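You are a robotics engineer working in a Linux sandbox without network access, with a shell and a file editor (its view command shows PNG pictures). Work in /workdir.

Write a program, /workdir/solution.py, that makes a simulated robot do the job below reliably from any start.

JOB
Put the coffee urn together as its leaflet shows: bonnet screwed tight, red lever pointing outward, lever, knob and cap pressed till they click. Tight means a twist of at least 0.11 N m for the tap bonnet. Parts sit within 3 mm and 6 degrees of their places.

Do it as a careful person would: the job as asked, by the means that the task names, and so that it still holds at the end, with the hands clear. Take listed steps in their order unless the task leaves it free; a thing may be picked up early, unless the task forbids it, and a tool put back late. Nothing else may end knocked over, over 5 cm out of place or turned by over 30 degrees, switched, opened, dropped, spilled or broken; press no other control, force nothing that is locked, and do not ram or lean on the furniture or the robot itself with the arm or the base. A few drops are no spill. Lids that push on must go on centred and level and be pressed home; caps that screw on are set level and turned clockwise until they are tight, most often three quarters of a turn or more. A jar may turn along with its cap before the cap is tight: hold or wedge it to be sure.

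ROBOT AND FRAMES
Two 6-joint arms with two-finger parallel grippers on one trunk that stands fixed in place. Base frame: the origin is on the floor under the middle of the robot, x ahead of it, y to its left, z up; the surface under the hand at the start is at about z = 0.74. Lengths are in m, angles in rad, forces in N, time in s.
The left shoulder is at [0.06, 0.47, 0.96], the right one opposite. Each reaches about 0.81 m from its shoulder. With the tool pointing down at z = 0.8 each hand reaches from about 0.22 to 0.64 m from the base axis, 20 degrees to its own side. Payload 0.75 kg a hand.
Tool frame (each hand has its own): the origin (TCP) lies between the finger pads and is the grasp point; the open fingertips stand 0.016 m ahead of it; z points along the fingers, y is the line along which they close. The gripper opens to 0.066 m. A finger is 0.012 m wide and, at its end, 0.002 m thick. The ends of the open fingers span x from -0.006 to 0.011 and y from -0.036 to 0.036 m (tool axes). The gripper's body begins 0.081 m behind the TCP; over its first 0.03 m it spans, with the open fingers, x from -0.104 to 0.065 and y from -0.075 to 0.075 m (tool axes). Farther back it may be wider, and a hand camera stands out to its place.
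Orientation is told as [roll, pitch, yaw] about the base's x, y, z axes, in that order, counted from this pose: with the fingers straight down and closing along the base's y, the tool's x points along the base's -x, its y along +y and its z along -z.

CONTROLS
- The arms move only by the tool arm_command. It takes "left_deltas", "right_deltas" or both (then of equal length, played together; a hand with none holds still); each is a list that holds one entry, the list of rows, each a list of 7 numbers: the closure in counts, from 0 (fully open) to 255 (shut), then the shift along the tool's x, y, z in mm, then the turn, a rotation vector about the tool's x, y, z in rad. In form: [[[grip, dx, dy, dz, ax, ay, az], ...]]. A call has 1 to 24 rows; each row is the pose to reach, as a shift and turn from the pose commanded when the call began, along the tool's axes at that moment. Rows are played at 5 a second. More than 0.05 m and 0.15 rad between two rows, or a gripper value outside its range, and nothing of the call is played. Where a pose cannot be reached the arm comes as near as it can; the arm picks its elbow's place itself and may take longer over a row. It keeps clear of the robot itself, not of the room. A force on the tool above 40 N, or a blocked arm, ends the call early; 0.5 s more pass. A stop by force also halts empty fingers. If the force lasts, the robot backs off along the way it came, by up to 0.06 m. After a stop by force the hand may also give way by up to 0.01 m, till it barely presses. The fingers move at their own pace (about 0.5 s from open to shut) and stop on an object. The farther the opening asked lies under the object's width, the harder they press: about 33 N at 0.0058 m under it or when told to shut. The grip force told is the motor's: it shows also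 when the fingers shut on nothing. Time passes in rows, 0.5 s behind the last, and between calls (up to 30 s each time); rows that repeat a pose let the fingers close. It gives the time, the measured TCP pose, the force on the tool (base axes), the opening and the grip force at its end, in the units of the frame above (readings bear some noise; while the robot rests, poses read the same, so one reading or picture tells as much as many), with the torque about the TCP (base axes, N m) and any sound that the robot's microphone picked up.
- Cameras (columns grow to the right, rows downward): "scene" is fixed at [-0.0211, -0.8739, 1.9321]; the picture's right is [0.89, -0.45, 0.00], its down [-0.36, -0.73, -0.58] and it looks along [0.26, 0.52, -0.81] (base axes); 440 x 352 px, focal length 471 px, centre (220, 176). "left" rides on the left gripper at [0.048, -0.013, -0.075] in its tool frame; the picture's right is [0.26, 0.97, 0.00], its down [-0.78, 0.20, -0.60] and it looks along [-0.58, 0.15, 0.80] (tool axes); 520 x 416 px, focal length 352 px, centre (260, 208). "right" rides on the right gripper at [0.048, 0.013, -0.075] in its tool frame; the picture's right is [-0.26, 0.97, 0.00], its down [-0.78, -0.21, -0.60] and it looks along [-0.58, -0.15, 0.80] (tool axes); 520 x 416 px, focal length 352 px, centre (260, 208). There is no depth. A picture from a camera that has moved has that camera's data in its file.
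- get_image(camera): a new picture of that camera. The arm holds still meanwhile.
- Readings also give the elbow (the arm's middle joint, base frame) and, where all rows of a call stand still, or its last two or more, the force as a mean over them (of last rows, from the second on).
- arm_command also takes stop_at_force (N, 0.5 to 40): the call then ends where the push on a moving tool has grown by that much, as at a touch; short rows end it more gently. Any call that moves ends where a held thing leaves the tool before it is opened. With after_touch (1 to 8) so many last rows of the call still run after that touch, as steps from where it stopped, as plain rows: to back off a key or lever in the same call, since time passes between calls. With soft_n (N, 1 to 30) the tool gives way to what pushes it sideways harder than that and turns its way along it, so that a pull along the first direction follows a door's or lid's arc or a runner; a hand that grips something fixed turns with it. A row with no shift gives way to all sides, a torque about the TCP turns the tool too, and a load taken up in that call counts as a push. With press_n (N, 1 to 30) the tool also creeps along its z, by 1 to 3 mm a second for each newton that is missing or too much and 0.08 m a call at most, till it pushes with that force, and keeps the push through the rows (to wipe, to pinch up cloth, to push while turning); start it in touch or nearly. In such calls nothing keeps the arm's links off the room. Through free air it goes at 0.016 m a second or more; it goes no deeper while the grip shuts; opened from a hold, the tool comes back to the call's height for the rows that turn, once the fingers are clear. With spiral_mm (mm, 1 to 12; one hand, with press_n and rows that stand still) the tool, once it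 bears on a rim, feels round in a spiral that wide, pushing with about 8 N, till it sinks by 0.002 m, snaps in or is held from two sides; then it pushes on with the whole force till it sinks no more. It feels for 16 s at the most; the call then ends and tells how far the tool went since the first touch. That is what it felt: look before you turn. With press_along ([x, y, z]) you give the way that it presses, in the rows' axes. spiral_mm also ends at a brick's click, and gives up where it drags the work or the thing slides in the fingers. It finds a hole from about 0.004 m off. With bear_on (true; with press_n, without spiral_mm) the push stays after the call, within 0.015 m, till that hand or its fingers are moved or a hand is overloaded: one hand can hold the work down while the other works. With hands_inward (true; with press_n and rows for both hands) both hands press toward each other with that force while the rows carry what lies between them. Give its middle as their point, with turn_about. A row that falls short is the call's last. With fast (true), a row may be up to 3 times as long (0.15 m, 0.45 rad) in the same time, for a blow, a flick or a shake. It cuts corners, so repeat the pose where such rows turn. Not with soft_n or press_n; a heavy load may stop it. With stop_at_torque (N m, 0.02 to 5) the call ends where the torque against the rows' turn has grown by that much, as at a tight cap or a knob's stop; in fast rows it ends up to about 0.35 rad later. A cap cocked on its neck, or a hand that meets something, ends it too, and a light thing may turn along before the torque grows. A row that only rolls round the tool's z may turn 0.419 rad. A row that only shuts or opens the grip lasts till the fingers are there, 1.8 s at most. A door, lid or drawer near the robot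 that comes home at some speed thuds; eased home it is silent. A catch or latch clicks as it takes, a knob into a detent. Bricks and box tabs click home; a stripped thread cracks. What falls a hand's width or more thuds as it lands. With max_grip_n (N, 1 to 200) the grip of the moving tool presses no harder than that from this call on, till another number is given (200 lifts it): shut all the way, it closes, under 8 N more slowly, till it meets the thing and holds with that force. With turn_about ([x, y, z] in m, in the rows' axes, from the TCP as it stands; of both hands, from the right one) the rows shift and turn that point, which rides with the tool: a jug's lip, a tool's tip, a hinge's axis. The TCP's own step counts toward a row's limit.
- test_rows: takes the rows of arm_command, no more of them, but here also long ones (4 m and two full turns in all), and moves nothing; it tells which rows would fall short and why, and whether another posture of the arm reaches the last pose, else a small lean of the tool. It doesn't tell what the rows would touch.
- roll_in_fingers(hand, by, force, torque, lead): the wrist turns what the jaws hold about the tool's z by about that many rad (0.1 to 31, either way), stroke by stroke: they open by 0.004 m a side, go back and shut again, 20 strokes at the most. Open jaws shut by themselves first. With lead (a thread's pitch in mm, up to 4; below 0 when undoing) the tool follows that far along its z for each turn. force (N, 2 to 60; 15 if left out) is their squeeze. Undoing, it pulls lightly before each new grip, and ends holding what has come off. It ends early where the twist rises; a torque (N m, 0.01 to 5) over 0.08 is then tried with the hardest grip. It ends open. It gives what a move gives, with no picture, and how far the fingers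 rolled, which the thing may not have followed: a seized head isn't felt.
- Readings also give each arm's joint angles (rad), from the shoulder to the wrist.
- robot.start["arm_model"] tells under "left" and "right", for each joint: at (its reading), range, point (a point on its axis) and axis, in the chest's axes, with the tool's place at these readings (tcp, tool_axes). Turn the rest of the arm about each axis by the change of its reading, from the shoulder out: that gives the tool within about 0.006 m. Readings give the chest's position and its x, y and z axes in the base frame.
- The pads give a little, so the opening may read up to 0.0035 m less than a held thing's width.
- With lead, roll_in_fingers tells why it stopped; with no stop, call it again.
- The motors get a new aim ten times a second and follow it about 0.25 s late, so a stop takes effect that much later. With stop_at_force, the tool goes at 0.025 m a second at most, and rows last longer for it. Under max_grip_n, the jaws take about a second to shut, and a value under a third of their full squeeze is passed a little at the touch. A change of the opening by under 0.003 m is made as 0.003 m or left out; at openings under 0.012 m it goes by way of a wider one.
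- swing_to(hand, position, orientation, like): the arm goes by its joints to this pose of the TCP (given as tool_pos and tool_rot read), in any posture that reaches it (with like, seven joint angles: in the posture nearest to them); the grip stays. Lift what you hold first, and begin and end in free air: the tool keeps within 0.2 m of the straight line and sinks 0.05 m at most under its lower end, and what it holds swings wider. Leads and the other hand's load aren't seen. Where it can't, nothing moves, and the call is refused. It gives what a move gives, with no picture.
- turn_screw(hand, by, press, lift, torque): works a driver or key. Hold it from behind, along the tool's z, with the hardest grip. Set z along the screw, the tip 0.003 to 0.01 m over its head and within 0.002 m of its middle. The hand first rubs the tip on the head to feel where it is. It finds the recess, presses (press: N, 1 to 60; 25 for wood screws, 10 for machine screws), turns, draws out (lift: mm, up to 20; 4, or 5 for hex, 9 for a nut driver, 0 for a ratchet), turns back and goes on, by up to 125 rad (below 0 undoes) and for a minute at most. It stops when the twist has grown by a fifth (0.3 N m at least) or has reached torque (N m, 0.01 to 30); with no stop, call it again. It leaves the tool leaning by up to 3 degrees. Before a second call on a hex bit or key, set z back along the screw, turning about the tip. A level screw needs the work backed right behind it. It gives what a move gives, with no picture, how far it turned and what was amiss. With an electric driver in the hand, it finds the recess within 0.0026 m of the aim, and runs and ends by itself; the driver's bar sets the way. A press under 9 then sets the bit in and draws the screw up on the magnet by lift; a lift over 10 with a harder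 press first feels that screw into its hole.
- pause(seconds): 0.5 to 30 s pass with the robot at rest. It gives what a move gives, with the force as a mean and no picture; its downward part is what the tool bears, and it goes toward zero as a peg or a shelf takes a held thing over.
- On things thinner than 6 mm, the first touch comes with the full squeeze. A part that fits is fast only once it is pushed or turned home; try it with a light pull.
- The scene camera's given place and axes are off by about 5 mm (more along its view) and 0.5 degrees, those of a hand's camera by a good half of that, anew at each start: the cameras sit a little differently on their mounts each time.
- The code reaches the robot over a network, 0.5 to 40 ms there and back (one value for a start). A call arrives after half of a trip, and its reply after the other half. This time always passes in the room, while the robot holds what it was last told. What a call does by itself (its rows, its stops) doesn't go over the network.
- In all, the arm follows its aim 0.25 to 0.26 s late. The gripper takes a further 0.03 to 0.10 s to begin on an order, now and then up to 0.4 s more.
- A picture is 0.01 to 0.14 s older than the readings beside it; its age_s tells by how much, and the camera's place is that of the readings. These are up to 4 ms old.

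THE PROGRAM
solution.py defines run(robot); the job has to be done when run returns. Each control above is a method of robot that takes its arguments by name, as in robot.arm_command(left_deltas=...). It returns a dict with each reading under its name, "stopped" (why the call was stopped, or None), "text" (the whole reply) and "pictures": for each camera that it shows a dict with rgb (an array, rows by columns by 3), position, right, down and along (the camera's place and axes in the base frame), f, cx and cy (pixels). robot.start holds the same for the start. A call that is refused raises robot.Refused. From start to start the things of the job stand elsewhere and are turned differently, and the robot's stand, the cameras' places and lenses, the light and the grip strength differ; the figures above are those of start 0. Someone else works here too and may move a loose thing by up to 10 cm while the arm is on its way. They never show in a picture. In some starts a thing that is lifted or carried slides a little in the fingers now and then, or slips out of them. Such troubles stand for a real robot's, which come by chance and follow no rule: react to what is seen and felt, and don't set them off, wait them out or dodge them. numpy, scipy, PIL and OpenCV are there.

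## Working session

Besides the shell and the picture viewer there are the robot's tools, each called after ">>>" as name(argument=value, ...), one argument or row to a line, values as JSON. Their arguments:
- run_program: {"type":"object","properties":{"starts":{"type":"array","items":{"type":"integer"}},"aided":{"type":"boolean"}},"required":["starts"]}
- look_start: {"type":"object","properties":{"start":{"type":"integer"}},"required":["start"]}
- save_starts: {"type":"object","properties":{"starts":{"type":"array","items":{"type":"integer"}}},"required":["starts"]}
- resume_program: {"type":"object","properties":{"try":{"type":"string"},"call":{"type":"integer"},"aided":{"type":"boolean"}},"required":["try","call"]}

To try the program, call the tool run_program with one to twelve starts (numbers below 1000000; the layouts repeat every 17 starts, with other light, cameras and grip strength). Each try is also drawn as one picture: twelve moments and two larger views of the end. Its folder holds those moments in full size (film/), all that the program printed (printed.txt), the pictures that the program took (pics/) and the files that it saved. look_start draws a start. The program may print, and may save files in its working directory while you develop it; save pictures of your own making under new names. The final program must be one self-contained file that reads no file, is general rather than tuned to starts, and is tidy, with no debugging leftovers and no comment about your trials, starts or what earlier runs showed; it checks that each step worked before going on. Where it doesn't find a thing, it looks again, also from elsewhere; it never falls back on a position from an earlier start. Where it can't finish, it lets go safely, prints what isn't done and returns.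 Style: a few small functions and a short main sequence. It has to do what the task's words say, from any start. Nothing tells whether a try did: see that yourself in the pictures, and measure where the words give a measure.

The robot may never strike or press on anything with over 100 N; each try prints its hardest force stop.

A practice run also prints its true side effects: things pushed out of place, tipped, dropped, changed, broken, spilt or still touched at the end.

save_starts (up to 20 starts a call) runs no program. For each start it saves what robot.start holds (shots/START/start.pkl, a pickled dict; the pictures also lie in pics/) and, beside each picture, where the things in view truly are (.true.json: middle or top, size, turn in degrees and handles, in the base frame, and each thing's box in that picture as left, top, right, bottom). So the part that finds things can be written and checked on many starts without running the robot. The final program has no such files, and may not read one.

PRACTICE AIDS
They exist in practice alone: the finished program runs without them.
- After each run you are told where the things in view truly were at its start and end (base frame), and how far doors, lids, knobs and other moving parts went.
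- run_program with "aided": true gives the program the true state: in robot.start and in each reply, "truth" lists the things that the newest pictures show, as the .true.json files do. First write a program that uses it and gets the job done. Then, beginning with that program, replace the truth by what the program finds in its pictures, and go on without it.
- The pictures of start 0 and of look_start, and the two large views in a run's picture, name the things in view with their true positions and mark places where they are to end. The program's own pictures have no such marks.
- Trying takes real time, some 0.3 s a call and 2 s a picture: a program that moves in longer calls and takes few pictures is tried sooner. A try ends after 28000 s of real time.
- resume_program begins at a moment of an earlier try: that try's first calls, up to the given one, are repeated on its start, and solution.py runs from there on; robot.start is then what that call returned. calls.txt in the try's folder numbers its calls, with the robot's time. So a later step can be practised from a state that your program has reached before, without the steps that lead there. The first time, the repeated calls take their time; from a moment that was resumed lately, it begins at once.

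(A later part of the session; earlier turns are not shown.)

```bash
cd /workdir; cat src/a_kin.py src/b_view.py src/c_model.py
```

```text
"""Assembles the coffee urn with two arms, guided by the hand cameras."""
import contextlib
import itertools
from dataclasses import dataclass, replace

import cv2
import numpy as np
from scipy.optimize import least_squares
from scipy.spatial.transform import Rotation

MM = 0.001
TABLE = 0.74
UP = np.array([0.0, 0.0, 1.0])
FINGERS_DOWN = np.diag([-1.0, 1.0, -1.0])
JOINT_LOW = np.array([-3.0, -1.75, 0.36, -2.9, -1.75, -2.95])
JOINT_HIGH = np.array([3.0, 1.18, 3.0, 2.9, 2.13, 2.95])
JOINT_STIFFNESS = np.array([50, 265, 227, 12, 37, 10])


class Trouble(Exception):
    """A step did not work out."""


# ---------------------------------------------------------------- geometry

def rot(vector):
    return cv2.Rodrigues(np.asarray(vector, float))[0]


def rotvec(R):
    return Rotation.from_matrix(R).as_rotvec()


def rot_y(a):
    return rot([0, a, 0])


def rot_z(a):
    return rot([0, 0, a])


def wrap(a):
    return (a + np.pi) % (2 * np.pi) - np.pi


def norm(v):
    return np.linalg.norm(v, axis=-1)


def unit(v):
    return v / (norm(v)[..., None] + 1e-12)


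def bearing(v):
    return np.arctan2(v[1], v[0])


class Pose:
    """A rigid frame. `a @ b` chains frames and `a + v` shifts one."""

    def __init__(self, p=(0, 0, 0), R=np.eye(3)):
        self.p, self.R = np.array(p, float), R

    def __matmul__(self, other):
        return Pose(self.out(other.p), self.R @ other.R)

    def __add__(self, shift):
        return Pose(self.p + shift, self.R)

    def inv(self):
        return Pose(-self.p @ self.R, self.R.T)

    def out(self, points):
        return points @ self.R.T + self.p

    def into(self, points):
        return (points - self.p) @ self.R

    def nudged(self, twist):
        return Pose(self.p + twist[:3], rot(twist[3:]) @ self.R)

    def twist_to(self, other):
        return np.r_[other.p - self.p, rotvec(other.R @ self.R.T)]

    def turned(self, angle, centre):
        return Pose(centre, rot_z(angle)) @ (self + -centre)

    @property
    def axis(self):
        return self.R[:, 2]

    @property
    def yaw(self):
        return bearing(self.R[:, 0])

    @property
    def lean(self):
        return np.arccos(np.clip(self.R[2, 2], -1, 1))


def hand_pose(p, heading, tilt):
    """Fingers down at p, their tips leaning by tilt toward the heading."""
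    return Pose(p, rot_z(heading) @ rot_y(-tilt) @ FINGERS_DOWN)


# -------------------------------------------------------------- kinematics

def shoulder(side):
    return np.array([0.06, 0.47 * side, 0.96])


def links(side, q):
    """The tool's pose, and each joint's axis and place. side: 1 left, -1 right."""
    waist = rot_z(-side * q[0])
    upper = waist @ rot_y(q[1])
    fore = upper @ rot_y(q[2])
    rolled = fore @ rot_z(-side * q[3])
    tool = rolled @ rot_y(q[4]) @ rot_z(-side * q[5])
    top = shoulder(side)
    elbow = top + upper @ [0.05955, 0, 0.3]
    wrist = elbow + 0.3 * fore[:, 2]
    axes = [-side * UP, waist[:, 1], waist[:, 1], -side * fore[:, 2], rolled[:, 1], -side * tool[:, 2]]
    places = [top, top, elbow, wrist, wrist, wrist]
    return Pose(wrist + 0.1997 * tool[:, 2], tool), np.array(axes), np.array(places)


def forward(side, q):
    return links(side, q)[0]


def jacobian(side, q):
    tool, axes, places = links(side, q)
    return np.c_[np.cross(axes, tool.p - places), axes].T


def inverse(side, pose, like=np.zeros(6)):
    """Joint angles for a pose, with the elbow up and the forearm rolled much like `like`. Out of reach, the arm is stretched."""
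    wrist = pose.p - 0.1997 * pose.axis - shoulder(side)
    upper, fore, crook = np.hypot(0.05955, 0.3), 0.3, np.arctan2(0.05955, 0.3)
    bend = np.arccos(np.clip((wrist @ wrist - upper**2 - fore**2) / (2 * upper * fore), -1, 1))
    lift = np.arctan2(norm(wrist[:2]), wrist[2]) - np.arctan2(fore * np.sin(bend), upper + fore * np.cos(bend))
    M = (rot_z(bearing(wrist)) @ rot_y(lift + bend)).T @ pose.R
    roll, pitch, spin = -side * bearing(M[:, 2]), np.arccos(np.clip(M[2, 2], -1, 1)), -side * np.arctan2(M[2, 1], -M[2, 0])
    if abs(wrap(roll - like[3])) > np.pi / 2:
        roll, pitch, spin = wrap(roll + np.pi), -pitch, wrap(spin + np.pi)
    return np.array([-side * bearing(wrist), lift - crook, bend + crook, roll, pitch, spin])


def joint_room(q):
    """How far (rad) the joints stay from the ends of their range and from a straight wrist."""
    return min((q - JOINT_LOW).min(), (JOINT_HIGH - q).min(), abs(q[4]) - 0.25)


def sag_and_friction(side, q):
    """How far each joint rests off its aim under gravity, and the half width of its friction band."""
    tool, axes, places = links(side, q)
    masses = [(0.8, places[1:3].mean(0), 2), (0.9, places[2:4].mean(0), 3), (0.9, tool.out(np.array([-0.012, 0, -0.115])), 6)]
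    load = sum((np.cross(centre - places, -9.81 * mass * UP) * axes).sum(1) * (np.arange(6) < joints) for mass, centre, joints in masses)
    sag = load * [0, 2.4, 1.9, 5, 5, 5]
    friction = [1.3, 3.5, 6.5, 4.3, 3.5, 3.5] + np.abs(load) * [0, 1.4, 0, 0, 0, 0]
    return sag / 1000, friction / 1000


# ---------------------------------------------------------------- pictures

def nominal_mount(side):
    along, right = np.array([-0.5767, 0.1528 * side, 0.8025]), np.array([0.2561 * side, 0.9666, 0])
    return Pose([0.0481, -0.0129 * side, -0.075], Rotation.from_matrix(np.c_[right, np.cross(along, right), along]).as_matrix())


def finger_outline(sign, width):
    """A finger's silhouette in the tool frame: root, three corners of the tip, root."""
    corners = np.array([(24.6, 24.3, -55), (7.5, 1.8, 16), (7.5, 0, 16), (-2.1, 0, 16), (-22.1, 4.2, -55)])
    return (corners * MM + [0, width / 2, 0]) * [1, sign, 1]


def sample(image, pixels):
    """Interpolated values of an image, with its channels along the last axis."""
    flat = pixels.reshape(-1, 2).astype(np.float32)
    padded = np.pad(flat, ((0, 1024 - len(flat) % 1024), (0, 0))).reshape(-1, 1024, 2)
    values = cv2.remap(image, padded, None, cv2.INTER_LINEAR)
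    return values.reshape(padded.size // 2, -1)[:len(flat)].reshape(pixels.shape[:-1] + (values.size * 2 // padded.size,))


class View:
    """A hand camera's picture with the readings that go with it."""

    def __init__(self, arm, picture):
        self.arm, self.q, self.width = arm, arm.q, arm.width
        self.rgb, self.f = picture["rgb"], picture["f"]
        self.centre = np.array([picture["cx"], picture["cy"]]) - 0.5
        smooth = cv2.GaussianBlur(np.sqrt(self.rgb.astype(np.float32) + 4), (0, 0), 0.8) * 8
        self.slopes = cv2.Sobel(smooth, -1, 1, 0, ksize=1), cv2.Sobel(smooth, -1, 0, 1, ksize=1)
        self.place()
        self.mask_fingers()

    def place(self):
        self.tool = self.arm.pose_at(self.q)
        self.camera = self.tool @ self.arm.mount

    def mask_fingers(self):
        hidden = np.zeros(self.rgb.shape[:2], np.uint8)
        for sign in (-1, 1):
            rear = np.array([(21, 7, -35), (21, 60, -35), (-28, 5, -76), (-28, 90, -76)]) * MM
            solid = np.r_[finger_outline(sign, self.width), (rear + [0, self.width / 2, 0]) * [1, sign, 1]]
            pixels = self.pixels(self.tool.out(solid)).round().astype(np.int32)
            for corners in (pixels[:5], pixels[4:]):
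                cv2.fillConvexPoly(hidden, cv2.convexHull(corners), 1)
        self.clear = 1 - cv2.dilate(hidden, np.ones((7, 7)))
        self.clear[:3] = self.clear[-3:] = self.clear[:, :3] = self.clear[:, -3:] = 0

    def tints(self):
        """Brightness, blueness and redness of each pixel, all relative to the table's."""
        logs = np.log(cv2.GaussianBlur(self.rgb.astype(np.float32) + 6, (0, 0), 0.7) / self.arm.table_colour)
        return (logs @ [[0, 0, 1], [1, -1, -1], [0, 1, 0]]).astype(np.float32)

    def pixels(self, points):
        local = self.camera.into(points)
        return self.centre + self.f * local[..., :2] / np.maximum(local[..., 2:], 1e-3)

    def on_level(self, pixels, z):
        """Where the rays through these pixels meet the height z."""
        rays = np.c_[(pixels - self.centre) / self.f, np.ones(len(pixels))] @ self.camera.R.T
        return self.camera.p + rays * (z - self.camera.p[2]) / np.minimum(rays[:, 2:], -1e-3)

    def shows(self, pixels):
        return sample(self.clear, pixels)[..., 0] > 0

    def normals(self, points, tangents):
        pixels = self.pixels(points)
        along = unit(self.pixels(points + 1e-4 * tangents) - pixels)
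        return pixels, along[..., ::-1] * [-1, 1]

    def edge_strength(self, pixels, normals):
        """How much more the picture changes across an edge than along it."""
        gx, gy = (sample(slope, pixels) for slope in self.slopes)
        nx, ny = normals[..., :1].astype(np.float32), normals[..., 1:].astype(np.float32)
        return np.maximum(norm(gx * nx + gy * ny) - norm(gx * ny - gy * nx), 0) / np.sqrt(3)

    def nearest_edges(self, pixels, normals, reach):
        """Distance along each normal to the likeliest edge, and a weight for it."""
        steps = np.arange(-reach - 0.5, reach + 0.51, 0.5)
        strength = self.edge_strength(pixels[:, None] + normals[:, None] * steps[:, None], normals[:, None])
        before, here, after = strength[:, :-2], strength[:, 1:-1], strength[:, 2:]
        score = ((here >= before) & (here > after)) * here / (here + 4) * np.exp(-1.4 * (steps[1:-1] / reach) ** 2)
        best = np.arange(len(pixels)), score.argmax(1)
        a, b, c = before[best], here[best], after[best]
        distance = steps[1:-1][best[1]] + 0.25 * np.clip((a - c) / np.minimum(a - 2 * b + c, -1e-6), -1, 1)
        return distance, (score[best] > 0) * (b / (b + 4)) ** 2 / (1 + (distance / (0.3 * reach)) ** 2)


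# ------------------------------------------------------------- calibration

def calibrate_mount(arm, views):
    """Places the camera on the hand so that the open fingers appear where they do."""
    brightest = cv2.GaussianBlur(np.max([view.rgb for view in views], 0)[..., 1], (0, 0), 0.7)
    dark = (brightest < 0.65 * np.median(brightest[:80])).astype(np.uint8)
    outside, inside = (cv2.distanceTransform(part, cv2.DIST_L2, 5) for part in (1 - dark, dark))
    distance = cv2.GaussianBlur(outside - inside + (dark - 0.5).astype(np.float32), (0, 0), 1)
    points = []
    for sign in (-1, 1):
        root, outer, inner, far, far_root = finger_outline(sign, arm.width)
        points += [np.linspace(outer, 0.55 * outer + 0.45 * root, 14), np.linspace(inner, far, 8)[1:-1],
                   np.linspace(far, 0.5 * (far + far_root), 14)]
    points, view = np.vstack(points), views[0]

    def misfit(shift):
        arm.mount = nominal_mount(arm.side) + shift * MM
        view.place()
        return np.r_[sample(distance, view.pixels(view.tool.out(points)))[:, 0], shift / 3]

    starts = [np.array(shift, float) for shift in itertools.product((-4, 4), repeat=3)]
    fits = [least_squares(misfit, start, loss="cauchy", diff_step=0.03) for start in starts]
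    misfit(min(fits, key=lambda result: result.cost).x)


def calibrate_colour(arm, views):
    """Learns how the bare table looks to this camera."""
    grid = np.mgrid[10:510:8, 10:400:8].reshape(2, -1).T.astype(float)
    colours = []
    for view in views:
        x, y, _ = view.on_level(grid, TABLE).T
        colours.append(sample(view.rgb, grid[view.shows(grid) & (x > 0.2) & (x < 0.7) & (np.abs(y) < 0.5)]))
    colours = np.vstack(colours) + 6.0
    arm.table_colour = np.median(colours[colours[:, 2] < 0.98 * colours[:, 1]], 0)


def tray_border(view):
    """Pixels where the blue tray meets the green table."""
    _, blue, red = view.tints().transpose(2, 0, 1)
    tray = cv2.morphologyEx((blue > 0.2).astype(np.uint8), cv2.MORPH_OPEN, np.ones((3, 3)))
    table = cv2.erode((np.hypot(blue, red) < 0.07).astype(np.uint8), np.ones((5, 5)))
    near = cv2.dilate(table, np.ones((11, 11))) & cv2.dilate(cv2.erode(tray, np.ones((9, 9))), np.ones((15, 15)))
    rims = cv2.findContours(tray, cv2.RETR_EXTERNAL, cv2.CHAIN_APPROX_NONE)[0]
    pixels = np.vstack([np.zeros((0, 2), int)] + [rim[::3, 0] for rim in rims if len(rim) > 150])
    pixels = pixels[near[pixels[:, 1], pixels[:, 0]] > 0].astype(float)
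    ground = view.on_level(pixels, TABLE)
    return pixels[view.shows(pixels) & (ground[:, 1] * view.arm.side > 0) & (norm(ground - view.camera.p) < 0.6)]


def outside_tray(tray, points):
    """Signed distance of points from a tray's outline, seen from above."""
    beyond = np.abs(tray.into(points)[..., :2]) - [0.1505, 0.1205]
    return norm(np.maximum(beyond, 0)) + np.minimum(beyond.max(-1), 0) - 0.012


def calibrate_arm(arm, views):
    """Finds the joints' zero errors that make all views agree on the tray. Returns the tray's pose."""
    borders = [tray_border(view) for view in views]
    if sum(len(border) > 30 for border in borders) < 3:
        raise Trouble("a tray is not in view")
    mount = arm.mount
    spread = np.r_[0.02, 0.007, 0.007, [0.04] * 3, [0.0007] * 3, [0.005] * 3, 0.008, 0.003]

    def misfit(x):
        arm.zero, twist, shift = np.split(x[3:] * spread, [6, 12])
        arm.mount, arm.shift = mount.nudged(twist), np.r_[shift, 0]
        tray, errors = Pose([x[0], x[1], TABLE], rot_z(x[2])), []
        for view, border in zip(views, borders):
            view.place()
            errors.append(np.min([outside_tray(tray, view.on_level(border, TABLE + z)) for z in (0.002, 0.012)], 0))
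        return np.concatenate(errors) + 0.0004, tray

    def cost(x, scale):
        errors = misfit(x)[0] / scale
        tool_error = np.mean([view.tool.p - forward(arm.side, view.q).p for view in views], 0)[:2] - [-0.0015, 0]
        return np.r_[0.25 * np.sign(errors) * np.sqrt(np.log1p(errors**2)), x[3:], tool_error / 0.003]

    ground = np.vstack([view.on_level(border, TABLE) for view, border in zip(views, borders)])
    x = np.r_[np.percentile(ground[:, :2], (3, 97), axis=0).mean(0), np.zeros(15)]
    for scale in (0.02, 0.008, 0.003, 0.001):
        x = least_squares(cost, x, args=[scale], x_scale=np.r_[0.01, 0.01, 0.03, np.ones(14)], max_nfev=15).x
    errors, tray = misfit(x)
    if np.mean(np.abs(errors) < 0.002) < 0.6:
        raise Trouble("the views disagree about a tray")
    return tray


# ------------------------------------------------------------------ shapes

class Lathe:
    """A solid of revolution, given by (radius, height) corners in mm, standing at (x, y)."""

    def __init__(self, corners, at=(0, 0)):
        self.corners = np.array(corners, float).reshape(-1, 2) * MM
        self.origin = Pose(np.r_[at, 0] * MM)
        self.radius, self.top = self.corners.max(0)

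    def outline(self, eye, step):
        """Points and tangents of the creases and of the silhouette seen from the eye."""
        pieces, facing = [], bearing(eye)
        for r, z in self.corners[self.corners[:, 0] > 0]:
            a = facing + np.linspace(0, 2 * np.pi, int(np.clip(2 * np.pi * r / step, 10, 120)), endpoint=False)
            pieces.append(np.c_[r * np.cos(a), r * np.sin(a), z + 0 * a, -np.sin(a), np.cos(a), 0 * a])
        for (r0, z0), (r1, z1) in zip(self.corners, self.corners[1:]):
            if z1 - z0 > 0.002:
                cosine = (r0 + (r1 - r0) * (eye[2] - z0) / (z1 - z0)) / (norm(eye[:2]) + 1e-9)
                for a in facing + np.arccos(cosine) * np.array([-1, 1]) if abs(cosine) < 1 else ():
                    ends = [[(r + 3e-5) * np.cos(a), (r + 3e-5) * np.sin(a), z] for r, z in ((r0, z0), (r1, z1))]
                    pieces.append(segment(*np.array(ends), step))
        return np.vstack(pieces)

    def hides(self, points, eye):
        rays = unit(eye - points)
        (r0, z0), (dr, dz) = self.corners[:-1].T, np.diff(self.corners, axis=0).T
        (x, y, z), (dx, dy, dh) = points.T[:, :, None], rays.T[:, :, None] + 1e-9
        flat = dz == 0
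        t = (z0 - z) / dh
        r = np.hypot(x + t * dx, y + t * dy)
        hit = flat & (t > 4e-4) & ((r - r0) * (r - r0 - dr) <= 0)
        dz = np.where(flat, 1, dz)
        g, h = r0 + dr / dz * (z - z0), dr / dz * dh
        a, b, c = dx**2 + dy**2 - h**2 + 1e-12, x * dx + y * dy - g * h, x**2 + y**2 - g**2
        discriminant = b * b - a * c
        for sign in (-1, 1):
            t = (sign * np.sqrt(np.abs(discriminant)) - b) / a
            hit |= ~flat & (discriminant > 1e-12) & (t > 4e-4) & (np.abs((z + t * dh - z0) / dz - 0.5) <= 0.5)
        return hit.any(1)

    def distance(self, points, slim):
        """Its hollows count as free only for the points marked as slim."""
        r, z = norm(points[:, :2])[:, None], points[:, 2:]
        low, high = np.minimum(self.corners[:-1], self.corners[1:]), np.maximum(self.corners[:-1], self.corners[1:])
        inner = np.where(slim[:, None] & (low[:, 0] > 0), low[:, 0], -1)
        gaps = np.maximum(np.maximum(r - high[:, 0], inner - r), np.maximum(z - high[:, 1], -z))
        return gaps.min(1)


class Box:
    """A block between two corners in mm, turned by an angle about the vertical."""

    def __init__(self, low, high, angle=0):
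        low, high = np.array(low) * MM, np.array(high) * MM
        self.half, self.origin = (high - low) / 2, Pose(R=rot_z(angle)) @ Pose((low + high) / 2)
        self.radius, self.top = norm(self.half[:2]), high[2]

    def outline(self, eye, step):
        corners = np.array(list(itertools.product((-1, 1), repeat=3)))
        return np.vstack([segment(a * self.half, b * self.half, step)
                          for a, b in itertools.combinations(corners, 2) if (a != b).sum() == 1])

    def hides(self, points, eye):
        rays = unit(eye - points) + 1e-9
        enter, leave = ((sign * np.sign(rays) * (self.half - 1e-4) - points) / rays for sign in (-1, 1))
        return leave.min(1) > np.maximum(enter.max(1), 0)

    def distance(self, points, slim):
        return (np.abs(points) - self.half).max(1)


def segment(a, b, step):
    count = int(np.clip(norm(b - a) / step, 1, 40))
    return np.c_[a + (b - a) * (np.arange(count)[:, None] + 0.5) / count, np.tile(unit(b - a), (count, 1))]


def peg(x, y, radius, top):
    return Lathe([0, 0, radius, 0, radius, top, 0, top], (x, y))


TAP, GAUGE, POT = (133, 0), (0, 124), (0, 0)
SHAPES = {
    "pot": [Lathe([0, 5, 85.7, 5, 85.7, 26, 80, 27, 80, 174.5, 77.2, 174.5, 77.2, 38, 0, 38])],
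    "handles": [Box((78, -21.5, 147), (101.5, 21.5, 155.5), angle) for angle in np.radians([-40, 140])],
    "tap": [Lathe([0, 19.5, 5, 19.5, 5, 33, 13.8, 34, 13.8, 71, 10.4, 71, 8.9, 69.5, 8.9, 46, 0, 46], TAP)],
    "gauge": [Lathe([0, 34.5, 13.8, 34.5, 13.8, 58.3, 11.8, 58.3, 10.4, 57, 10.4, 46, 0, 46], GAUGE)],
    "plunger": [Lathe([0, 0, 7, 0, 8.5, 1.5, 8.5, 27, 11.7, 27, 11.7, 29.3, 3.4, 29.3, 3.4, 65, 0, 65])],
    "spring": [Lathe([4.4, 0, 6.2, 0, 6.2, 16.3, 4.4, 16.3, 4.4, 0])],
    "bonnet": [Lathe([0, 19, 14.5, 19, 14.5, 0, 18.3, 0, 18.3, 33.6, 5.9, 33.6, 4.2, 31.8, 4.2, 20, 0, 20])],
    "lever": [Lathe([0, 0, 9, 0, 9, 19.8, 0, 19.8]), Box((6.5, -6.5, 9), (41, 6.5, 17.9))],
    "seal": [Lathe([6.3, 1.3, 7.6, 0, 8.7, 0, 10, 1.3, 10, 25.2, 8.7, 26.5, 7.6, 26.5, 6.3, 25.2, 6.3, 1.3])],
    "tube": [Lathe([0, 0, 6, 0, 6, 31, 6, 46, 6, 61, 6, 76, 6, 91, 6, 122, 0, 122])],
    "cap": [Lathe([0, 12, 6.3, 12, 6.3, 0, 10, 0, 10, 13, 10, 15.5, 8.5, 17, 0, 17])],
    "pump": [Lathe([0, 0, 22, 0, 24.8, 3.6, 6, 16.6, 6, 66, 11, 66, 11, 68.5, 6, 68.5, 6, 144, 4.5, 145.7, 0, 145.7])],
    "basket": [Lathe([0, 0, 55, 0, 55, 47.4, 52.3, 47.4, 52.3, 3.6, 9.8, 3.6, 9.8, 45.5, 6.5, 45.5, 6.5, 1, 0, 1])],
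    "spreader": [Lathe([0, 0, 57, 0, 57, 3, 11.7, 3, 11.7, 19, 6.6, 19, 6.6, 1, 0, 1])],
    "lid": [Lathe([0, 0, 75, 0, 75, 9, 83.4, 9, 83.4, 10.5, 20, 23.4, 20, 38.4, 14.1, 38.4, 14.1, 20.5, 0, 20.5])],
    "knob": [Lathe([0, 0, 13, 0, 13, 11, 18, 12.5, 18, 25, 13, 29.4, 0, 29.4])],
    "right tray": [peg(35, -85, 9.6, 29), peg(-29.5, 80.5, 12, 18)],
}
TRAY_RIM = [Box((-163, -133, 0), (163, 133, 4))] + [Box((x - 3, -133, 0), (x + 3, 133, 12.5)) for x in (-160, 160)] \
    + [Box((-163, y - 3, 0), (163, y + 3, 12.5)) for y in (-130, 130)]
FITTINGS = {
    "pot": [Box((78, -7, 36), (125, 7, 58), angle) for angle in (0, np.pi / 2)],
    "right tray": TRAY_RIM + [peg(-30.5, 15.5, 4, 14), peg(-92, 78.5, 4, 14), Box((-127, 69, 0), (-120, 88, 15))],
    "left tray": TRAY_RIM + [Box((-126, y - 4, 0), (-55, y + 4, 12)) for y in (-80.5, 0)],
}
GLASS = ("tube", "knob")


class Body:
    """A thing of known shape, with its pose and the uncertainty of that pose. It may carry further pieces."""

    def __init__(self, name, pose, pieces=None):
        self.name, self.pose = name, pose
        self.pieces = pieces or {name: Pose()}
        self.covariance = spread(3 * MM, 2 * MM, 0.02, 0.03)
        self.pinch = np.zeros(3)  # the direction in which it is squashed; its square is the share lost

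    @property
    def fallen(self):
        return self.pose.lean > 1

    @property
    def middle(self):
        return self.pose.out(np.array([0.016 * (self.name == "lever"), 0, SHAPES[self.name][0].top / 2]))

    def solids(self, *catalogues):
        for name, place in self.pieces.items():
            for catalogue in catalogues:
                for solid in catalogue.get(name, ()):
                    yield name, solid, self.pose @ place @ solid.origin

    def outline(self):
        return np.vstack([frame.out(solid.outline(UP + 1, 0.008)[:, :3]) for _, solid, frame in self.solids(SHAPES)])

    def only(self, names):
        return Body(self.name, self.pose, {name: place for name, place in self.pieces.items() if name in names})

    def edges(self, view, others=(), gap=2.5):
        """Visible points of the outline with their tangents, about `gap` pixels apart."""
        eye, outlines = view.camera.p, []
        screens = [entry for body in (self, *others) if norm(body.pose.p - self.pose.p) < 0.3 for entry in body.solids(SHAPES)]
        for name, solid, frame in self.solids(SHAPES):
            outline = solid.outline(frame.into(eye), gap * norm(frame.p - eye) / view.f)
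            outline = np.c_[frame.out(outline[:, :3]), outline[:, 3:] @ frame.R.T]
            for other, screen, place in screens:
                if other == name or other not in GLASS:
                    outline = outline[~screen.hides(place.into(outline[:, :3]), place.into(eye))]
            outlines.append(outline)
        (points, tangents), pinch = np.hsplit(np.vstack(outlines), 2), self.pose.R @ self.pinch
        return points - np.outer((points - self.pose.p) @ pinch, pinch), tangents


def spread(sideways, height, lean, turn):
    return np.diag(np.square([sideways, sideways, height, lean, lean, turn]))


# ----------------------------------------------------------------- fitting

CAMERA_DOUBT = spread(0.15 * MM, 0.15 * MM, 0, 0)


def outline_match(view, pixels, normals):
    """How well outlines, given along the leading axes, show in the picture: from 0 to 1."""
    shown, strength = view.shows(pixels), view.edge_strength(pixels, normals)
    return (shown * strength / (strength + 4)).sum(-1) / (shown.sum(-1) + 6)


def image_motion(view, points, normals):
    """Pixels that points move along their normals for each metre of shift."""
    local = view.camera.into(points)
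    return (np.c_[normals, -(normals * local[:, :2]).sum(1) / local[:, 2]] * view.f / local[:, 2:]) @ view.camera.R.T


def shown_edges(body, view, others):
    points, tangents = body.edges(view, others)
    pixels, normals = view.normals(points, tangents)
    shown = view.shows(pixels)
    return points[shown], pixels[shown], normals[shown]


def match(body, views, others=()):
    outlines = [(view, *shown_edges(body, view, [other for other in others if other is not body])[1:]) for view in views]
    return np.average([outline_match(*entry) for entry in outlines], weights=[len(entry[1]) + 1 for entry in outlines])


def best_shift(body, views, others):
    """The shift, within the body's uncertainty, at which its outline shows best."""
    outlines = [(view, *shown_edges(body, view, others)) for view in views]
    outlines = [entry for entry in outlines if len(entry[1]) >= 12]
    if not outlines:
        return None
    variances, axes = np.linalg.eigh(body.covariance[:3, :3])
    pixel = min(np.median(norm(points - view.camera.p)) / view.f for view, points, _, _ in outlines)
    step = max(1.5 * pixel, 0.3 * variances.prod() ** (1 / 6))
    grid = np.array(list(itertools.product(*(step * np.arange(-n, n + 1) for n in 3 * np.sqrt(variances) // step))))
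    unlikely = (grid**2 / variances).sum(1)
    shifts, score = grid[unlikely < 10] @ axes.T, -0.005 * unlikely[unlikely < 10]
    for view, points, _, normals in outlines:
        some = slice(None, None, 1 + len(points) // 140)
        score += outline_match(view, view.pixels(points[some] + shifts[:, None]), normals[some]) / len(outlines)
    return shifts[score.argmax()]


def refit(body, views, others=()):
    """Updates the body's pose from pictures. Returns how well its outline shows in them, or 0 when it is out of view."""
    others = [other for other in others if other is not body]
    prior, certainty = body.pose, np.linalg.inv(body.covariance)
    shift = best_shift(body, views, others)
    if shift is None:
        return 0.0
    body.pose = prior + shift
    for reach in (7, 5, 4, 3, 2, 2):
        information, pull = certainty.copy(), certainty @ body.pose.twist_to(prior)
        for view in views:
            points, pixels, normals = shown_edges(body, view, others)
            distance, weight = view.nearest_edges(pixels, normals, reach)
            weight *= 60 / (weight.sum() + 60)
            motion = image_motion(view, points, normals)
            rows = np.c_[motion, np.cross(points - body.pose.p, motion)]
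            evidence = rows.T @ (rows * weight[:, None])
            doubt = np.linalg.inv(np.eye(6) + evidence @ CAMERA_DOUBT)
            information += doubt @ evidence
            pull += doubt @ rows.T @ (weight * distance)
        body.pose = body.pose.nudged(np.linalg.solve(information, pull))
    body.covariance = np.linalg.inv((information + information.T) / 2)
    return match(body, views, others)


def refit_among(body, views, others, guesses, convincing=0.55):
    """Refits from guesses (pose, uncertainty, handicap) until one is convincing, and keeps the best."""
    fits = []
    for body.pose, body.covariance, handicap in guesses:
        fits.append((refit(body, views, others) - handicap, body.pose))
        score, body.pose = max(fits, key=lambda fit: fit[0])
        if len(fits) > 1 and score > convincing:
            break
```

```bash
cd /workdir; tail -n 5 src/c_model.py; cat src/d_arm.py src/e_plan.py
```

```text
    for body.pose, body.covariance, handicap in guesses:
        fits.append((refit(body, views, others) - handicap, body.pose))
        score, body.pose = max(fits, key=lambda fit: fit[0])
        if len(fits) > 1 and score > convincing:
            break


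# --------------------------------------------------------------------- arm

class Arm:
    """One arm with its gripper and camera. Poses are those of the real tool, in the base frame."""

    def __init__(self, robot, name):
        self.robot, self.name, self.side = robot, name, 1 if name == "left" else -1
        self.zero, self.shift, self.mount = np.zeros(6), np.zeros(3), nominal_mount(self.side)
        self.table_colour = None
        self.grip, self.trim = 0, np.zeros(6)
        self.held = self.in_hand = self.taken_from = None
        self.clicked = self.steadying = False
        self.take(robot.start)
        self.aim, self.aim_is_exact = self.order(self.q), False

    def take(self, reply):
        turn = Rotation.from_euler("xyz", reply[f"{self.name}_tool_rot"]).as_matrix()
        read = Pose(reply[f"{self.name}_tool_pos"], turn @ FINGERS_DOWN)
        self.q = inverse(self.side, read, np.delete(reply[f"{self.name}_joint angles"], 2))
        self.width, self.reply = reply[f"{self.name}_gripper_width"], reply
        self.clicked |= any(word in reply["text"] for word in ("snap", "click"))
        if self.held:
            self.held.pose = self.pose @ self.in_hand

    @property
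    def pose(self):
        return self.pose_at(self.q)

    def pose_at(self, q):
        return forward(self.side, q + self.zero) + self.shift

    def joints(self, pose, like=np.zeros(6)):
        return inverse(self.side, pose + -self.shift, like) - self.zero

    def look(self):
        return View(self, self.robot.get_image(camera=self.name)["pictures"][self.name])

    def order(self, q, travel=0.0, wrench=np.zeros(6)):
        """The aim that brings the soft joints to q after this travel, while the tool exerts the wrench."""
        sag, friction = sag_and_friction(self.side, q)
        bending = jacobian(self.side, q).T @ wrench / JOINT_STIFFNESS
        return q - sag + friction * np.clip(travel / 0.001, -1, 1) + bending + self.trim

    def play(self, aims, **options):
        """Sends the joint aims as rows, with more rows put in where they lie far apart."""
        poses = [forward(self.side, self.aim)]
        for aim in aims:
            poses += line(poses[-1], forward(self.side, aim), 0.04, 0.13)
        for first in range(0, len(poses) - 1, 24):
            rows = [Pose().twist_to(poses[first].inv() @ pose) / [MM, MM, MM, 1, 1, 1] for pose in poses[first + 1:first + 25]]
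            self.take(self.robot.arm_command(**{f"{self.name}_deltas": [[[self.grip, *row.tolist()] for row in rows]]}, **options))
            if self.reply["stopped"] or "short by" in self.reply["text"]:
                self.aim, self.aim_is_exact = self.order(self.q), False
                return
        self.aim = aims[-1]

    def check(self):
        stopped = self.reply["stopped"] or ""
        if self.held and (self.width < 0.003 or "left the tool" in stopped):
            name, self.held = self.held.name, None
            raise Trouble(f"the {name} slipped out of the fingers")
        if stopped:
            raise Trouble(f"the {self.name} arm was stopped: {stopped}")

    def ease(self):
        """Stops pushing."""
        self.play([(self.aim + self.order(self.q)) / 2, self.order(self.q)])

    def glide(self, *goals):
        """Moves the tool in straight lines and leaves the joints at ease."""
        poses, q, aims = [self.pose], self.q, []
        for goal in goals:
            poses += line(poses[-1], goal, 0.02, 0.1)
        for pose in poses[1:]:
            before, q = q, self.joints(pose, q)
            aims.append(self.order(q, q - before))
        self.play(aims + aims[-1:] * 2 + [self.order(q)])
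        self.check()
        return self.q - q

    def settle(self, goal, tolerance=0.0008):
        """Moves through free air until the readings agree with the goal."""
        for _ in range(4):
            self.trim = np.clip(self.trim - 0.25 * self.glide(goal), -0.005, 0.005)
            error = self.pose.twist_to(goal)
            if norm(error[:3] * [1, 1, 0.6]) < tolerance and norm(error[3:]) < 0.012:
                break

    def jump(self, aim):
        """Sends the arm to its aim by the joints. Unlike rows, this does not count from the last command."""
        pose = forward(self.side, aim)
        angles = Rotation.from_matrix(pose.R @ FINGERS_DOWN).as_euler("xyz")
        with contextlib.suppress(self.robot.Refused):
            self.take(self.robot.swing_to(hand=self.name, position=pose.p.tolist(), orientation=angles.tolist(),
                                          like=np.insert(aim, 2, 0).tolist()))
            self.aim_is_exact = not self.reply["stopped"]
            self.aim = aim if self.aim_is_exact else self.order(self.q)
            self.check()

    def swing(self, q):
        """Goes to q with all joints moving evenly: in gentle rows, unless the wrist has to pass through its straight position."""
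        self.trim *= 0.5
        aim = self.order(q, q - self.q)
        if min(q[4] * np.sign(self.q[4]), abs(self.q[4])) < 0.3:
            self.jump(aim)
        elif not self.aim_is_exact:
            self.jump(self.order(self.q))
        if self.aim is not aim:
            rows = 3 + int(max(np.abs(aim - self.aim).max() / 0.08, norm(self.pose_at(q).p - self.pose.p) / 0.028))
            self.play(self.aim + np.outer(np.sin(np.linspace(0, np.pi / 2, rows)[1:])**2, aim - self.aim))
            self.check()
        if np.abs(self.q - q).max() > 0.1:
            self.jump(aim)
        if np.abs(self.q - q).max() > 0.1:
            raise Trouble(f"the {self.name} arm did not get where it should")

    def open(self, width=0.066):
        grip = int(np.clip(255 * (1 - width / 0.066), 0, 255))
        if grip != self.grip:
            self.grip = grip
            self.play([self.order(self.q)])

    def close(self, force):
        self.grip, aim = 255, self.order(self.q)
        for _ in range(6):
            self.play([aim] * 4, max_grip_n=force)
            if self.reply[f"{self.name}_grasp_force"] > 0.6 * min(force, 20):
                break


def line(start, end, step, turn):
    """Evenly spaced poses after start, up to end."""
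    twist = start.twist_to(end)
    count = 1 + int(max(norm(twist[:3]) / step, norm(twist[3:]) / turn))
    return [start.nudged(twist * k / count) for k in range(1, count + 1)]


# ---------------------------------------------------------------- planning

@dataclass
class Fit:
    """How a part is held and where it goes. Lengths in mm, heights above the table, forces in N."""
    site: tuple       # place of its axis on the urn
    guides: tuple     # the pieces whose outline shows that place
    arrive: float     # height of its underside as it comes in
    entry: float      # ... as it begins to engage
    seat: float       # ... when it is home
    hold: float       # height of the fingertips on the part
    width: float      # its width there
    squeeze: float
    drop: float = 0   # how far it may slide home by itself
    press: float = 5  # the hardest push while it is held
    search: float = 2.2  # how far around its place it is tried when it catches
    reach: float = 3  # how far level fingers would reach past its axis
    keyed: bool = False
    play: float = 16  # how much wider than the part the fingers open
    offset: float = 0  # how far from its axis it is gripped
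    roll: float = 0   # by how much the grip is turned about the part's x axis
    heading: float = None  # the only heading of the hand at which the fingers meet it squarely

    def at(self, height):
        return Pose(np.r_[self.site, height] * MM)


FITS = {
    "plunger": Fit(TAP, ("tap",), 105, 71, 46, 44, 6.8, 25),
    "spring": Fit(TAP, ("plunger", "tap"), 140, 111, 75.5, 6.5, 12.4, 8, drop=6),
    "bonnet": Fit(TAP, ("plunger", "tap"), 137, 111, 64, 14, 36.6, 20, drop=6, reach=11),
    "lever": Fit(TAP, ("plunger", "bonnet"), 140, 111, 99, 7, 18, 40, press=26, keyed=True),
    "seal": Fit(GAUGE, ("gauge",), 90, 58.3, 46, 19, 20, 6, press=25),
    "tube": Fit(GAUGE, ("seal", "gauge"), 100, 72.5, 46, 78, 12, 25, press=7),
    "cap": Fit(GAUGE, ("tube", "seal"), 195, 168, 156, 6.5, 20, 35, press=12),
    "pump": Fit(POT, ("pot",), 192, 46, 38, 129, 12, 30, search=4.5),
    "basket": Fit(POT, ("pump",), 208, 184, 108, 33, 19.6, 40, drop=10),
    "spreader": Fit(POT, ("pump", "basket"), 208, 184, 156, 10, 23.4, 30, drop=3),
    "lid": Fit(POT, ("pot", "pump", "spreader"), 205, 176, 166.5, 30, 40, 40, search=3.5),
    "knob": Fit(POT, ("lid",), 230, 205.5, 197, 16.5, 36, 40, press=22),
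}
CLICKING = ("lever", "cap", "knob")
REVERSIBLE = ("spring", "seal", "tube")
HANDLE = np.array([70.5, -59.1, 155.5]) * MM
TILTS = np.radians(np.arange(-170, 181, 10))
HEADINGS = np.radians(np.arange(0, 360, 15))
FINGERTIP = np.array([0.0025, 0, 0.016])
PLATFORM = (0.172, 0.818)  # x and z of the front edge of the robot's platform
SCREW_STROKE = 0.45
TIGHT = 0.11  # N m


def box_surface(low, high):
    points = np.array(list(itertools.product(*(np.linspace(a, b, 2 + (b - a) // 15) for a, b in zip(low, high)))))
    return points[((points == low) | (points == high)).any(1)] * MM


HOUSING = np.vstack([box_surface((-25, -77, -100), (25, 77, -77)), box_surface((40, -30, -95), (68, 30, -72)),
                     box_surface((-108, -30, -140), (-25, 30, -88))])
FINGER = np.vstack([np.linspace(tip, root, 9) for tip, root in [
    ((-2, 0, 16), (-25, 3, -55)), ((7.5, 0, 16), (28, 3, -55)), ((-2, 2, 16), (-25, 25, -55)),
    ((7.5, 2, 16), (28, 25, -55)), ((2.5, 2, 16), (2, 25, -55))]] + [box_surface((-30, 3, -72), (36, 28, -55)) / MM]) * MM


class Obstacles:
    """The table, the robot's platform, the leaflet's side of the table and some bodies."""

    def __init__(self, bodies):
        self.solids = [(solid, frame) for body in bodies for _, solid, frame in body.solids(SHAPES, FITTINGS)]
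        self.centres = np.reshape([frame.p for _, frame in self.solids], (-1, 3))
        self.reach = np.array([solid.radius + solid.top * np.sin(frame.lean) for solid, frame in self.solids]) + 0.06
        self.tops = np.array([frame.p[2] + solid.top + solid.radius * np.sin(frame.lean) for solid, frame in self.solids]) + 0.06

    def distance(self, points, slim_count=0):
        """So many of the first points may reach into hollow things."""
        (x, y, z), slim = points.T, np.arange(len(points)) < slim_count
        platform = np.maximum(x - PLATFORM[0], z - PLATFORM[1])
        columns = np.maximum(np.hypot(x - 0.06, np.abs(y) - 0.47) - 0.08, z - 0.99)
        leaflet = np.max([0.66 + 0.6 * (z - TABLE) - x, np.abs(y) - 0.38, z - 1.01], 0)
        gaps = np.min([z - TABLE, platform, columns, leaflet], 0)
        near = (np.hypot(x - self.centres[:, :1], y - self.centres[:, 1:2]) < self.reach[:, None]) & (z < self.tops[:, None])
        for k in np.flatnonzero(near.any(1)):
            solid, frame = self.solids[k]
            gaps[near[k]] = np.minimum(gaps[near[k]], solid.distance(frame.into(points[near[k]]), slim[near[k]]))
        return gaps

    def gaps(self, arm, q, width, load=np.zeros((0, 3)), reaching_in=False):
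        """Distances of points on the hand, its load and the forearm, with how far each lies behind the fingertips."""
        tool, elbow = arm.pose_at(q), links(arm.side, q)[2][2]
        finger = FINGER + [0, width / 2, 0]
        hand = np.r_[finger, finger * [1, -1, 1], HOUSING, load]
        wrist = tool.p - 0.2 * tool.axis
        limbs = np.r_[np.linspace(tool.p - 0.12 * tool.axis, wrist, 4), np.linspace(wrist, elbow, 9)]
        gaps = self.distance(np.r_[tool.out(hand), limbs], 2 * len(finger) * reaching_in)
        gaps[len(hand):] -= 0.04
        return gaps, np.r_[0.016 - hand[:, 2], [0.1] * len(limbs)]

    def room(self, arm, q, width):
        """The hand's clearance as a multiple of what it needs."""
        gaps, behind = self.gaps(arm, q, width, reaching_in=True)
        return (gaps / np.clip(0.0012 + 0.06 * behind, 0, 0.006)).min()


def grasp_on(fit, heading, tilt):
    """The tool's pose in the frame of the part that it holds. Leaning fingers reach a little past its axis."""
    middle = Pose(np.array([fit.offset, 0, fit.hold]) * MM, rot([fit.roll, 0, 0]))
    return middle @ hand_pose(fit.reach * MM * np.sin(tilt) * rot_z(heading)[:, 0], heading, tilt) @ Pose(-FINGERTIP)


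def stand_off(hand, share=1.0):
    return hand + share * (0.02 * UP - 0.045 * hand.axis)


def behind(hand, share=1.0):
    """A pose from which the camera has what the hand is going to grip well within its picture."""
    return hand + share * (0.012 * UP + hand.R @ [0.012, 0, -0.05])


def opening(fit):
    return (fit.width + fit.play) * MM


def strain(arm, poses, width, obstacles):
    """A cost for working at these poses: endless where the arm cannot reach them or would touch something."""
    first, angles = arm.joints(poses[0]), []
    for pose in poses:
        angles.append(arm.joints(pose, first))
        if joint_room(angles[-1]) < 0 or angles[-1][4] * first[4] < 0 or np.abs(angles[-1] - first).max() > 1.1:
            return np.inf
    room = np.inf
    for q in angles:
        room = min(room, obstacles.room(arm, q, width))
        if room < 1:
            return np.inf
    from_body = min(norm(np.maximum(pose.p[::2] - PLATFORM, 0)) for pose in poses)
    cramped = 1.5 * np.exp(-min(map(joint_room, angles)) / 0.12) + 4 / room**3 + 60 * max(0.06 - from_body, 0)
    return cramped + 0.25 * first[3]**2 + 0.04 * first[5]**2


def lifting(hand):
    return [stand_off(hand, 0.5), stand_off(hand), hand + 0.04 * UP]


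def strain_tables(arms, fit, pose, bodies, passes=lifting):
    """For each arm, the strain of each tilt and heading for a part at this pose; passes(hand) lists where else the hand has to go."""
    tables = {arm: np.full((len(TILTS), len(HEADINGS)), np.inf) for arm in arms}
    obstacles, others = Obstacles(bodies), Obstacles([body for body in bodies if body.pose is not pose])
    for (i, tilt), (j, heading), arm in itertools.product(enumerate(TILTS), enumerate(HEADINGS), arms):
        hand = pose @ grasp_on(fit, heading, tilt)
        possible = hand.axis[2] < -0.4 and (fit.heading is None or abs(np.sin(heading - fit.heading)) < 0.01)
        cost = strain(arm, [hand, *passes(hand)], opening(fit), obstacles) if possible else np.inf
        if cost < np.inf:
            closing = min(others.room(arm, arm.joints(hand), (fit.width + play) * MM) for play in (0, fit.play / 2))
            slant = np.arctan2(-hand.R[2, 0], -hand.R[2, 2])
            tables[arm][i, j] = cost + 0.8 * (slant - 0.2)**2 + (1 / closing**3 if closing > 1 else np.inf)
    return tables


@dataclass
class Route:
    """One arm's way of taking a part and of holding it over its goal, against which it is then turned by `turn`."""
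    cost: float
    arm: Arm
    fit: Fit
    grasp: Pose
    turn: Pose
    spot: Pose = None


def best_route(fit, takes, puts, slack=0):
    """The part may be let go so many steps of tilt short of its goal, to tip the rest of the way by itself."""
    routes, turning = [], np.where(np.eye(len(HEADINGS)), 0, np.inf if fit.keyed else 0)
    for arm, short in itertools.product(takes, range(-slack, slack + 1)):
        total = takes[arm][:, :, None] + np.roll(puts[arm], short, 0)[:, None, :] + turning + 1.5 * abs(short)
        i, j, k = np.unravel_index(total.argmin(), total.shape)
        grasp = grasp_on(fit, HEADINGS[j], TILTS[i])
        routes.append(Route(total.min(), arm, fit, grasp, grasp_on(fit, HEADINGS[k], TILTS[(i - short) % len(TILTS)]) @ grasp.inv()))
    return min(routes, key=lambda route: route.cost)


def ground(bodies, low, high, step):
    """A grid of places on the table and on the trays among these bodies."""
    x, y = np.mgrid[low[0]:high[0]:step, low[1]:high[1]:step].reshape(2, -1)
    places = np.c_[x, y, np.full(len(x), TABLE)]
    for tray in (body for body in bodies if "tray" in body.name):
        places[outside_tray(tray.pose, places) < -0.005, 2] += 0.004
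    return places


def free_spots(part, urn, bodies):
    """Places with room for the part and free air above it, those in front of the urn first."""
    solid, obstacles = SHAPES[part.name][0], Obstacles([body for body in bodies if body is not part])
    reach = max(0.045, solid.radius + 0.012, part.fallen * (solid.top / 2 + 0.02))
    column = np.array([rot_z(angle)[:, 0] * radius + height * UP for angle in HEADINGS
                       for radius in np.linspace(0.01, reach, 7) for height in (0.006, 0.05, 0.11, 0.15)])
    spots = []
    for spot in sorted(ground(bodies, (0.26, -0.5), (0.55, 0.5), 0.02), key=lambda spot: norm(spot - urn.pose.p + [0.22, 0, 0])):
        if all(norm(spot - other) > 0.07 for other in spots) and obstacles.distance(spot + column).min() > 0.002:
            spots.append(spot)
            yield spot


def resting(name, R):
    """A part in this attitude on a flat surface, with its middle over the origin."""
    turned = Body(name, Pose(R=R))
    return Pose(-np.r_[turned.middle[:2], turned.outline()[:, 2].min()], R)


def attitudes(name, kind, yaws=HEADINGS):
    """The ways in which a part may rest standing, lying or inverted."""
    if name == "lever":
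        leans = {"standing": [(0.26, 0), (0, 0)], "lying": [(np.pi / 2, 1.51), (np.pi / 2, -1.51)], "inverted": [(3.08, 0)]}[kind]
    elif kind == "lying":
        leans = [({"plunger": 1.45, "pump": 1.71}.get(name, np.pi / 2), 0)]
    elif kind == "standing" or name in ("bonnet", "cap", "knob"):
        leans, yaws = [(np.pi * (kind == "inverted"), 0)], yaws[:1]
    else:
        leans = []
    return [resting(name, rot_z(yaw) @ rot_y(lean) @ rot_z(spin)) for lean, spin in leans for yaw in yaws]


def handling(part):
    """How a part is held to be moved about or turned over on the table, and how to get it out of a tight corner."""
    fit, top = FITS[part.name], SHAPES[part.name][0].top / MM
    hold = top - 9 if part.pose.lean > 2.4 else max(fit.hold, min(13.5, top - 4.5))
    usual = replace(fit, hold=hold, reach=1.5 if part.fallen else fit.reach)
    if part.name != "lever" or not part.fallen:
        return usual, replace(usual, play=7)
    by_hub = usual if part.pose.lean > 2.4 else replace(usual, hold=top / 2, width=top, roll=np.pi / 2, heading=0)
    return replace(usual, hold=13, width=50, squeeze=20, offset=16, heading=np.pi / 2), replace(by_hub, play=9)


def stages(part, urn):
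    """The attitudes in which a part may be put down on its way: standing, and for one that has fallen, those before that."""
    name, yaws = part.name, HEADINGS[::3]
    if name == "lever" and part.fallen:
        standing = [resting(name, rot_z(yaw)) for yaw in yaws]
    else:
        standing = attitudes(name, "standing", [urn.pose.yaw])[:name != "tube"]
    return [standing, attitudes(name, "lying", yaws), attitudes(name, "inverted", yaws)][:1 + part.fallen + (part.pose.lean > 2.4)]


def routes_for(arms, part, urn, bodies):
    """The direct route to the urn and, where that is awkward, routes to spots from which a better one leads there."""
    name, rest = part.name, [body for body in bodies if body is not part]
    moving, cornered = handling(part)
    fit, slack = replace(FITS[name], reach=moving.reach), 2 * (part.fallen and SHAPES[name][0].top < 0.04)

    def fitting(hand):
        axis = (urn.pose @ fit.at(0)).p
        strokes = [hand.turned(angle, axis) for angle in (-SCREW_STROKE, SCREW_STROKE) if name == "bonnet"]
        return [stand_off(hand), hand + UP * (fit.arrive - fit.seat - fit.drop) * MM, *strokes]

    def tables(grip, pose):
        return strain_tables(arms, grip, pose, [*rest, Body(name, pose)])

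    puts = strain_tables(arms, fit, urn.pose @ fit.at(fit.seat + fit.drop), rest, fitting)
    routes = [best_route(fit, tables(fit, part.pose), puts)]
    routes[0].cost += 4 * (part.fallen and name != "tube")
    if routes[0].cost < 3:
        return routes
    takes, spots = tables(moving, part.pose), list(itertools.islice(free_spots(part, urn, bodies), 6 if moving.offset else 4))
    if all(np.isinf(table).all() for table in takes.values()):
        takes = tables(cornered, part.pose)
    else:
        cornered = None
    ahead = [puts if name == "tube" else {arm: table + np.inf for arm, table in puts.items()}]
    for stage, poses in enumerate(stages(part, urn)):
        if stage and min(route.cost for route in routes) < 3 + 4 * stage:
            break
        goals = {arm: np.min([goal[arm] for goal in ahead], 0) for arm in arms}
        for pose, spot in ((pose + spot, spot) for spot in spots for pose in poses):
            there = tables(moving, pose)
            if stage:
                onward = 2 + best_route(moving, there, goals, slack).cost
            else:
                onward = 3 if moving.offset else best_route(fit, tables(fit, pose), puts).cost
            route = best_route(cornered, takes, tables(cornered, pose)) if cornered else best_route(moving, takes, there, slack)
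            routes.append(replace(route, cost=route.cost + 1 + onward, spot=resting(name, (pose @ route.turn).R) + spot))
            ahead.append({arm: table + onward for arm, table in there.items()})
    return routes


def plan(arms, part, urn, bodies):
    """The best route for a part. One that lies and is alike at both ends may be taken either way up."""
    poses, options = [part.pose], []
    if part.name in REVERSIBLE and part.fallen:
        poses.append(part.pose @ Pose(UP * SHAPES[part.name][0].top, rot_y(np.pi)))
    for pose in poses:
        part.pose = pose if FITS[part.name].keyed else Pose(pose.p, rot_z(bearing(pose.axis)) @ rot_y(pose.lean))
        options += [(route, part.pose) for route in routes_for(arms, part, urn, bodies)]
    route, part.pose = min(options, key=lambda option: option[0].cost)
    if route.cost == np.inf:
        raise Trouble(f"there is no way to take the {part.name}")
    return route


def raised(arm, q, rise):
    """The joint angles that hold the hand higher up and, where that is out of reach, nearer to the shoulder."""
    pose = arm.pose_at(q) + rise * UP
    while joint_room(arm.joints(pose, q)) < 0 and norm(pose.p[:2] - shoulder(arm.side)[:2]) > 0.45:
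        pose += 0.01 * unit(shoulder(arm.side) - pose.p) * [1, 1, 0]
    return np.clip(arm.joints(pose, q), JOINT_LOW, JOINT_HIGH)


def way_to(arm, end, obstacles):
    """Joint waypoints from where the arm is to the end that keep the hand and its load well clear."""
    load = arm.pose.into(arm.held.outline()) if arm.held else np.zeros((0, 3))

    def gap(q):
        return obstacles.gaps(arm, q, arm.width, load)[0].min()

    ends, ways = np.array([[gap(arm.q)], [gap(end)]]), []
    for rises in sorted(itertools.product((0, 0.06, 0.13, 0.2), repeat=2), key=sum):
        way = [arm.q, *(raised(arm, q, rise) for q, rise in zip((arm.q, end), rises) if rise), end]
        path = np.vstack([np.linspace(a, b, 2 + int(np.abs((b - a) * [2, 2, 1.5, 1, 1, 0.5]).max() / 0.06)) for a, b in zip(way, way[1:])])
        places = np.array([arm.pose_at(q).p for q in path])
        gaps, away = np.array([gap(q) for q in path]), norm(places - places[[0, -1], None])
        if (gaps > np.minimum((ends - 0.004 + 0.04 * away).min(0), 0.01)).all():
            ways.append(((np.minimum((ends + 0.25 * away).min(0), 0.03) - gaps).max(), way[1:]))
            if ways[-1][0] < 0.002:
                break
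    if not ways:
        raise Trouble(f"the {arm.name} arm has no clear way")
    return min(ways, key=lambda entry: entry[0])[1]
```

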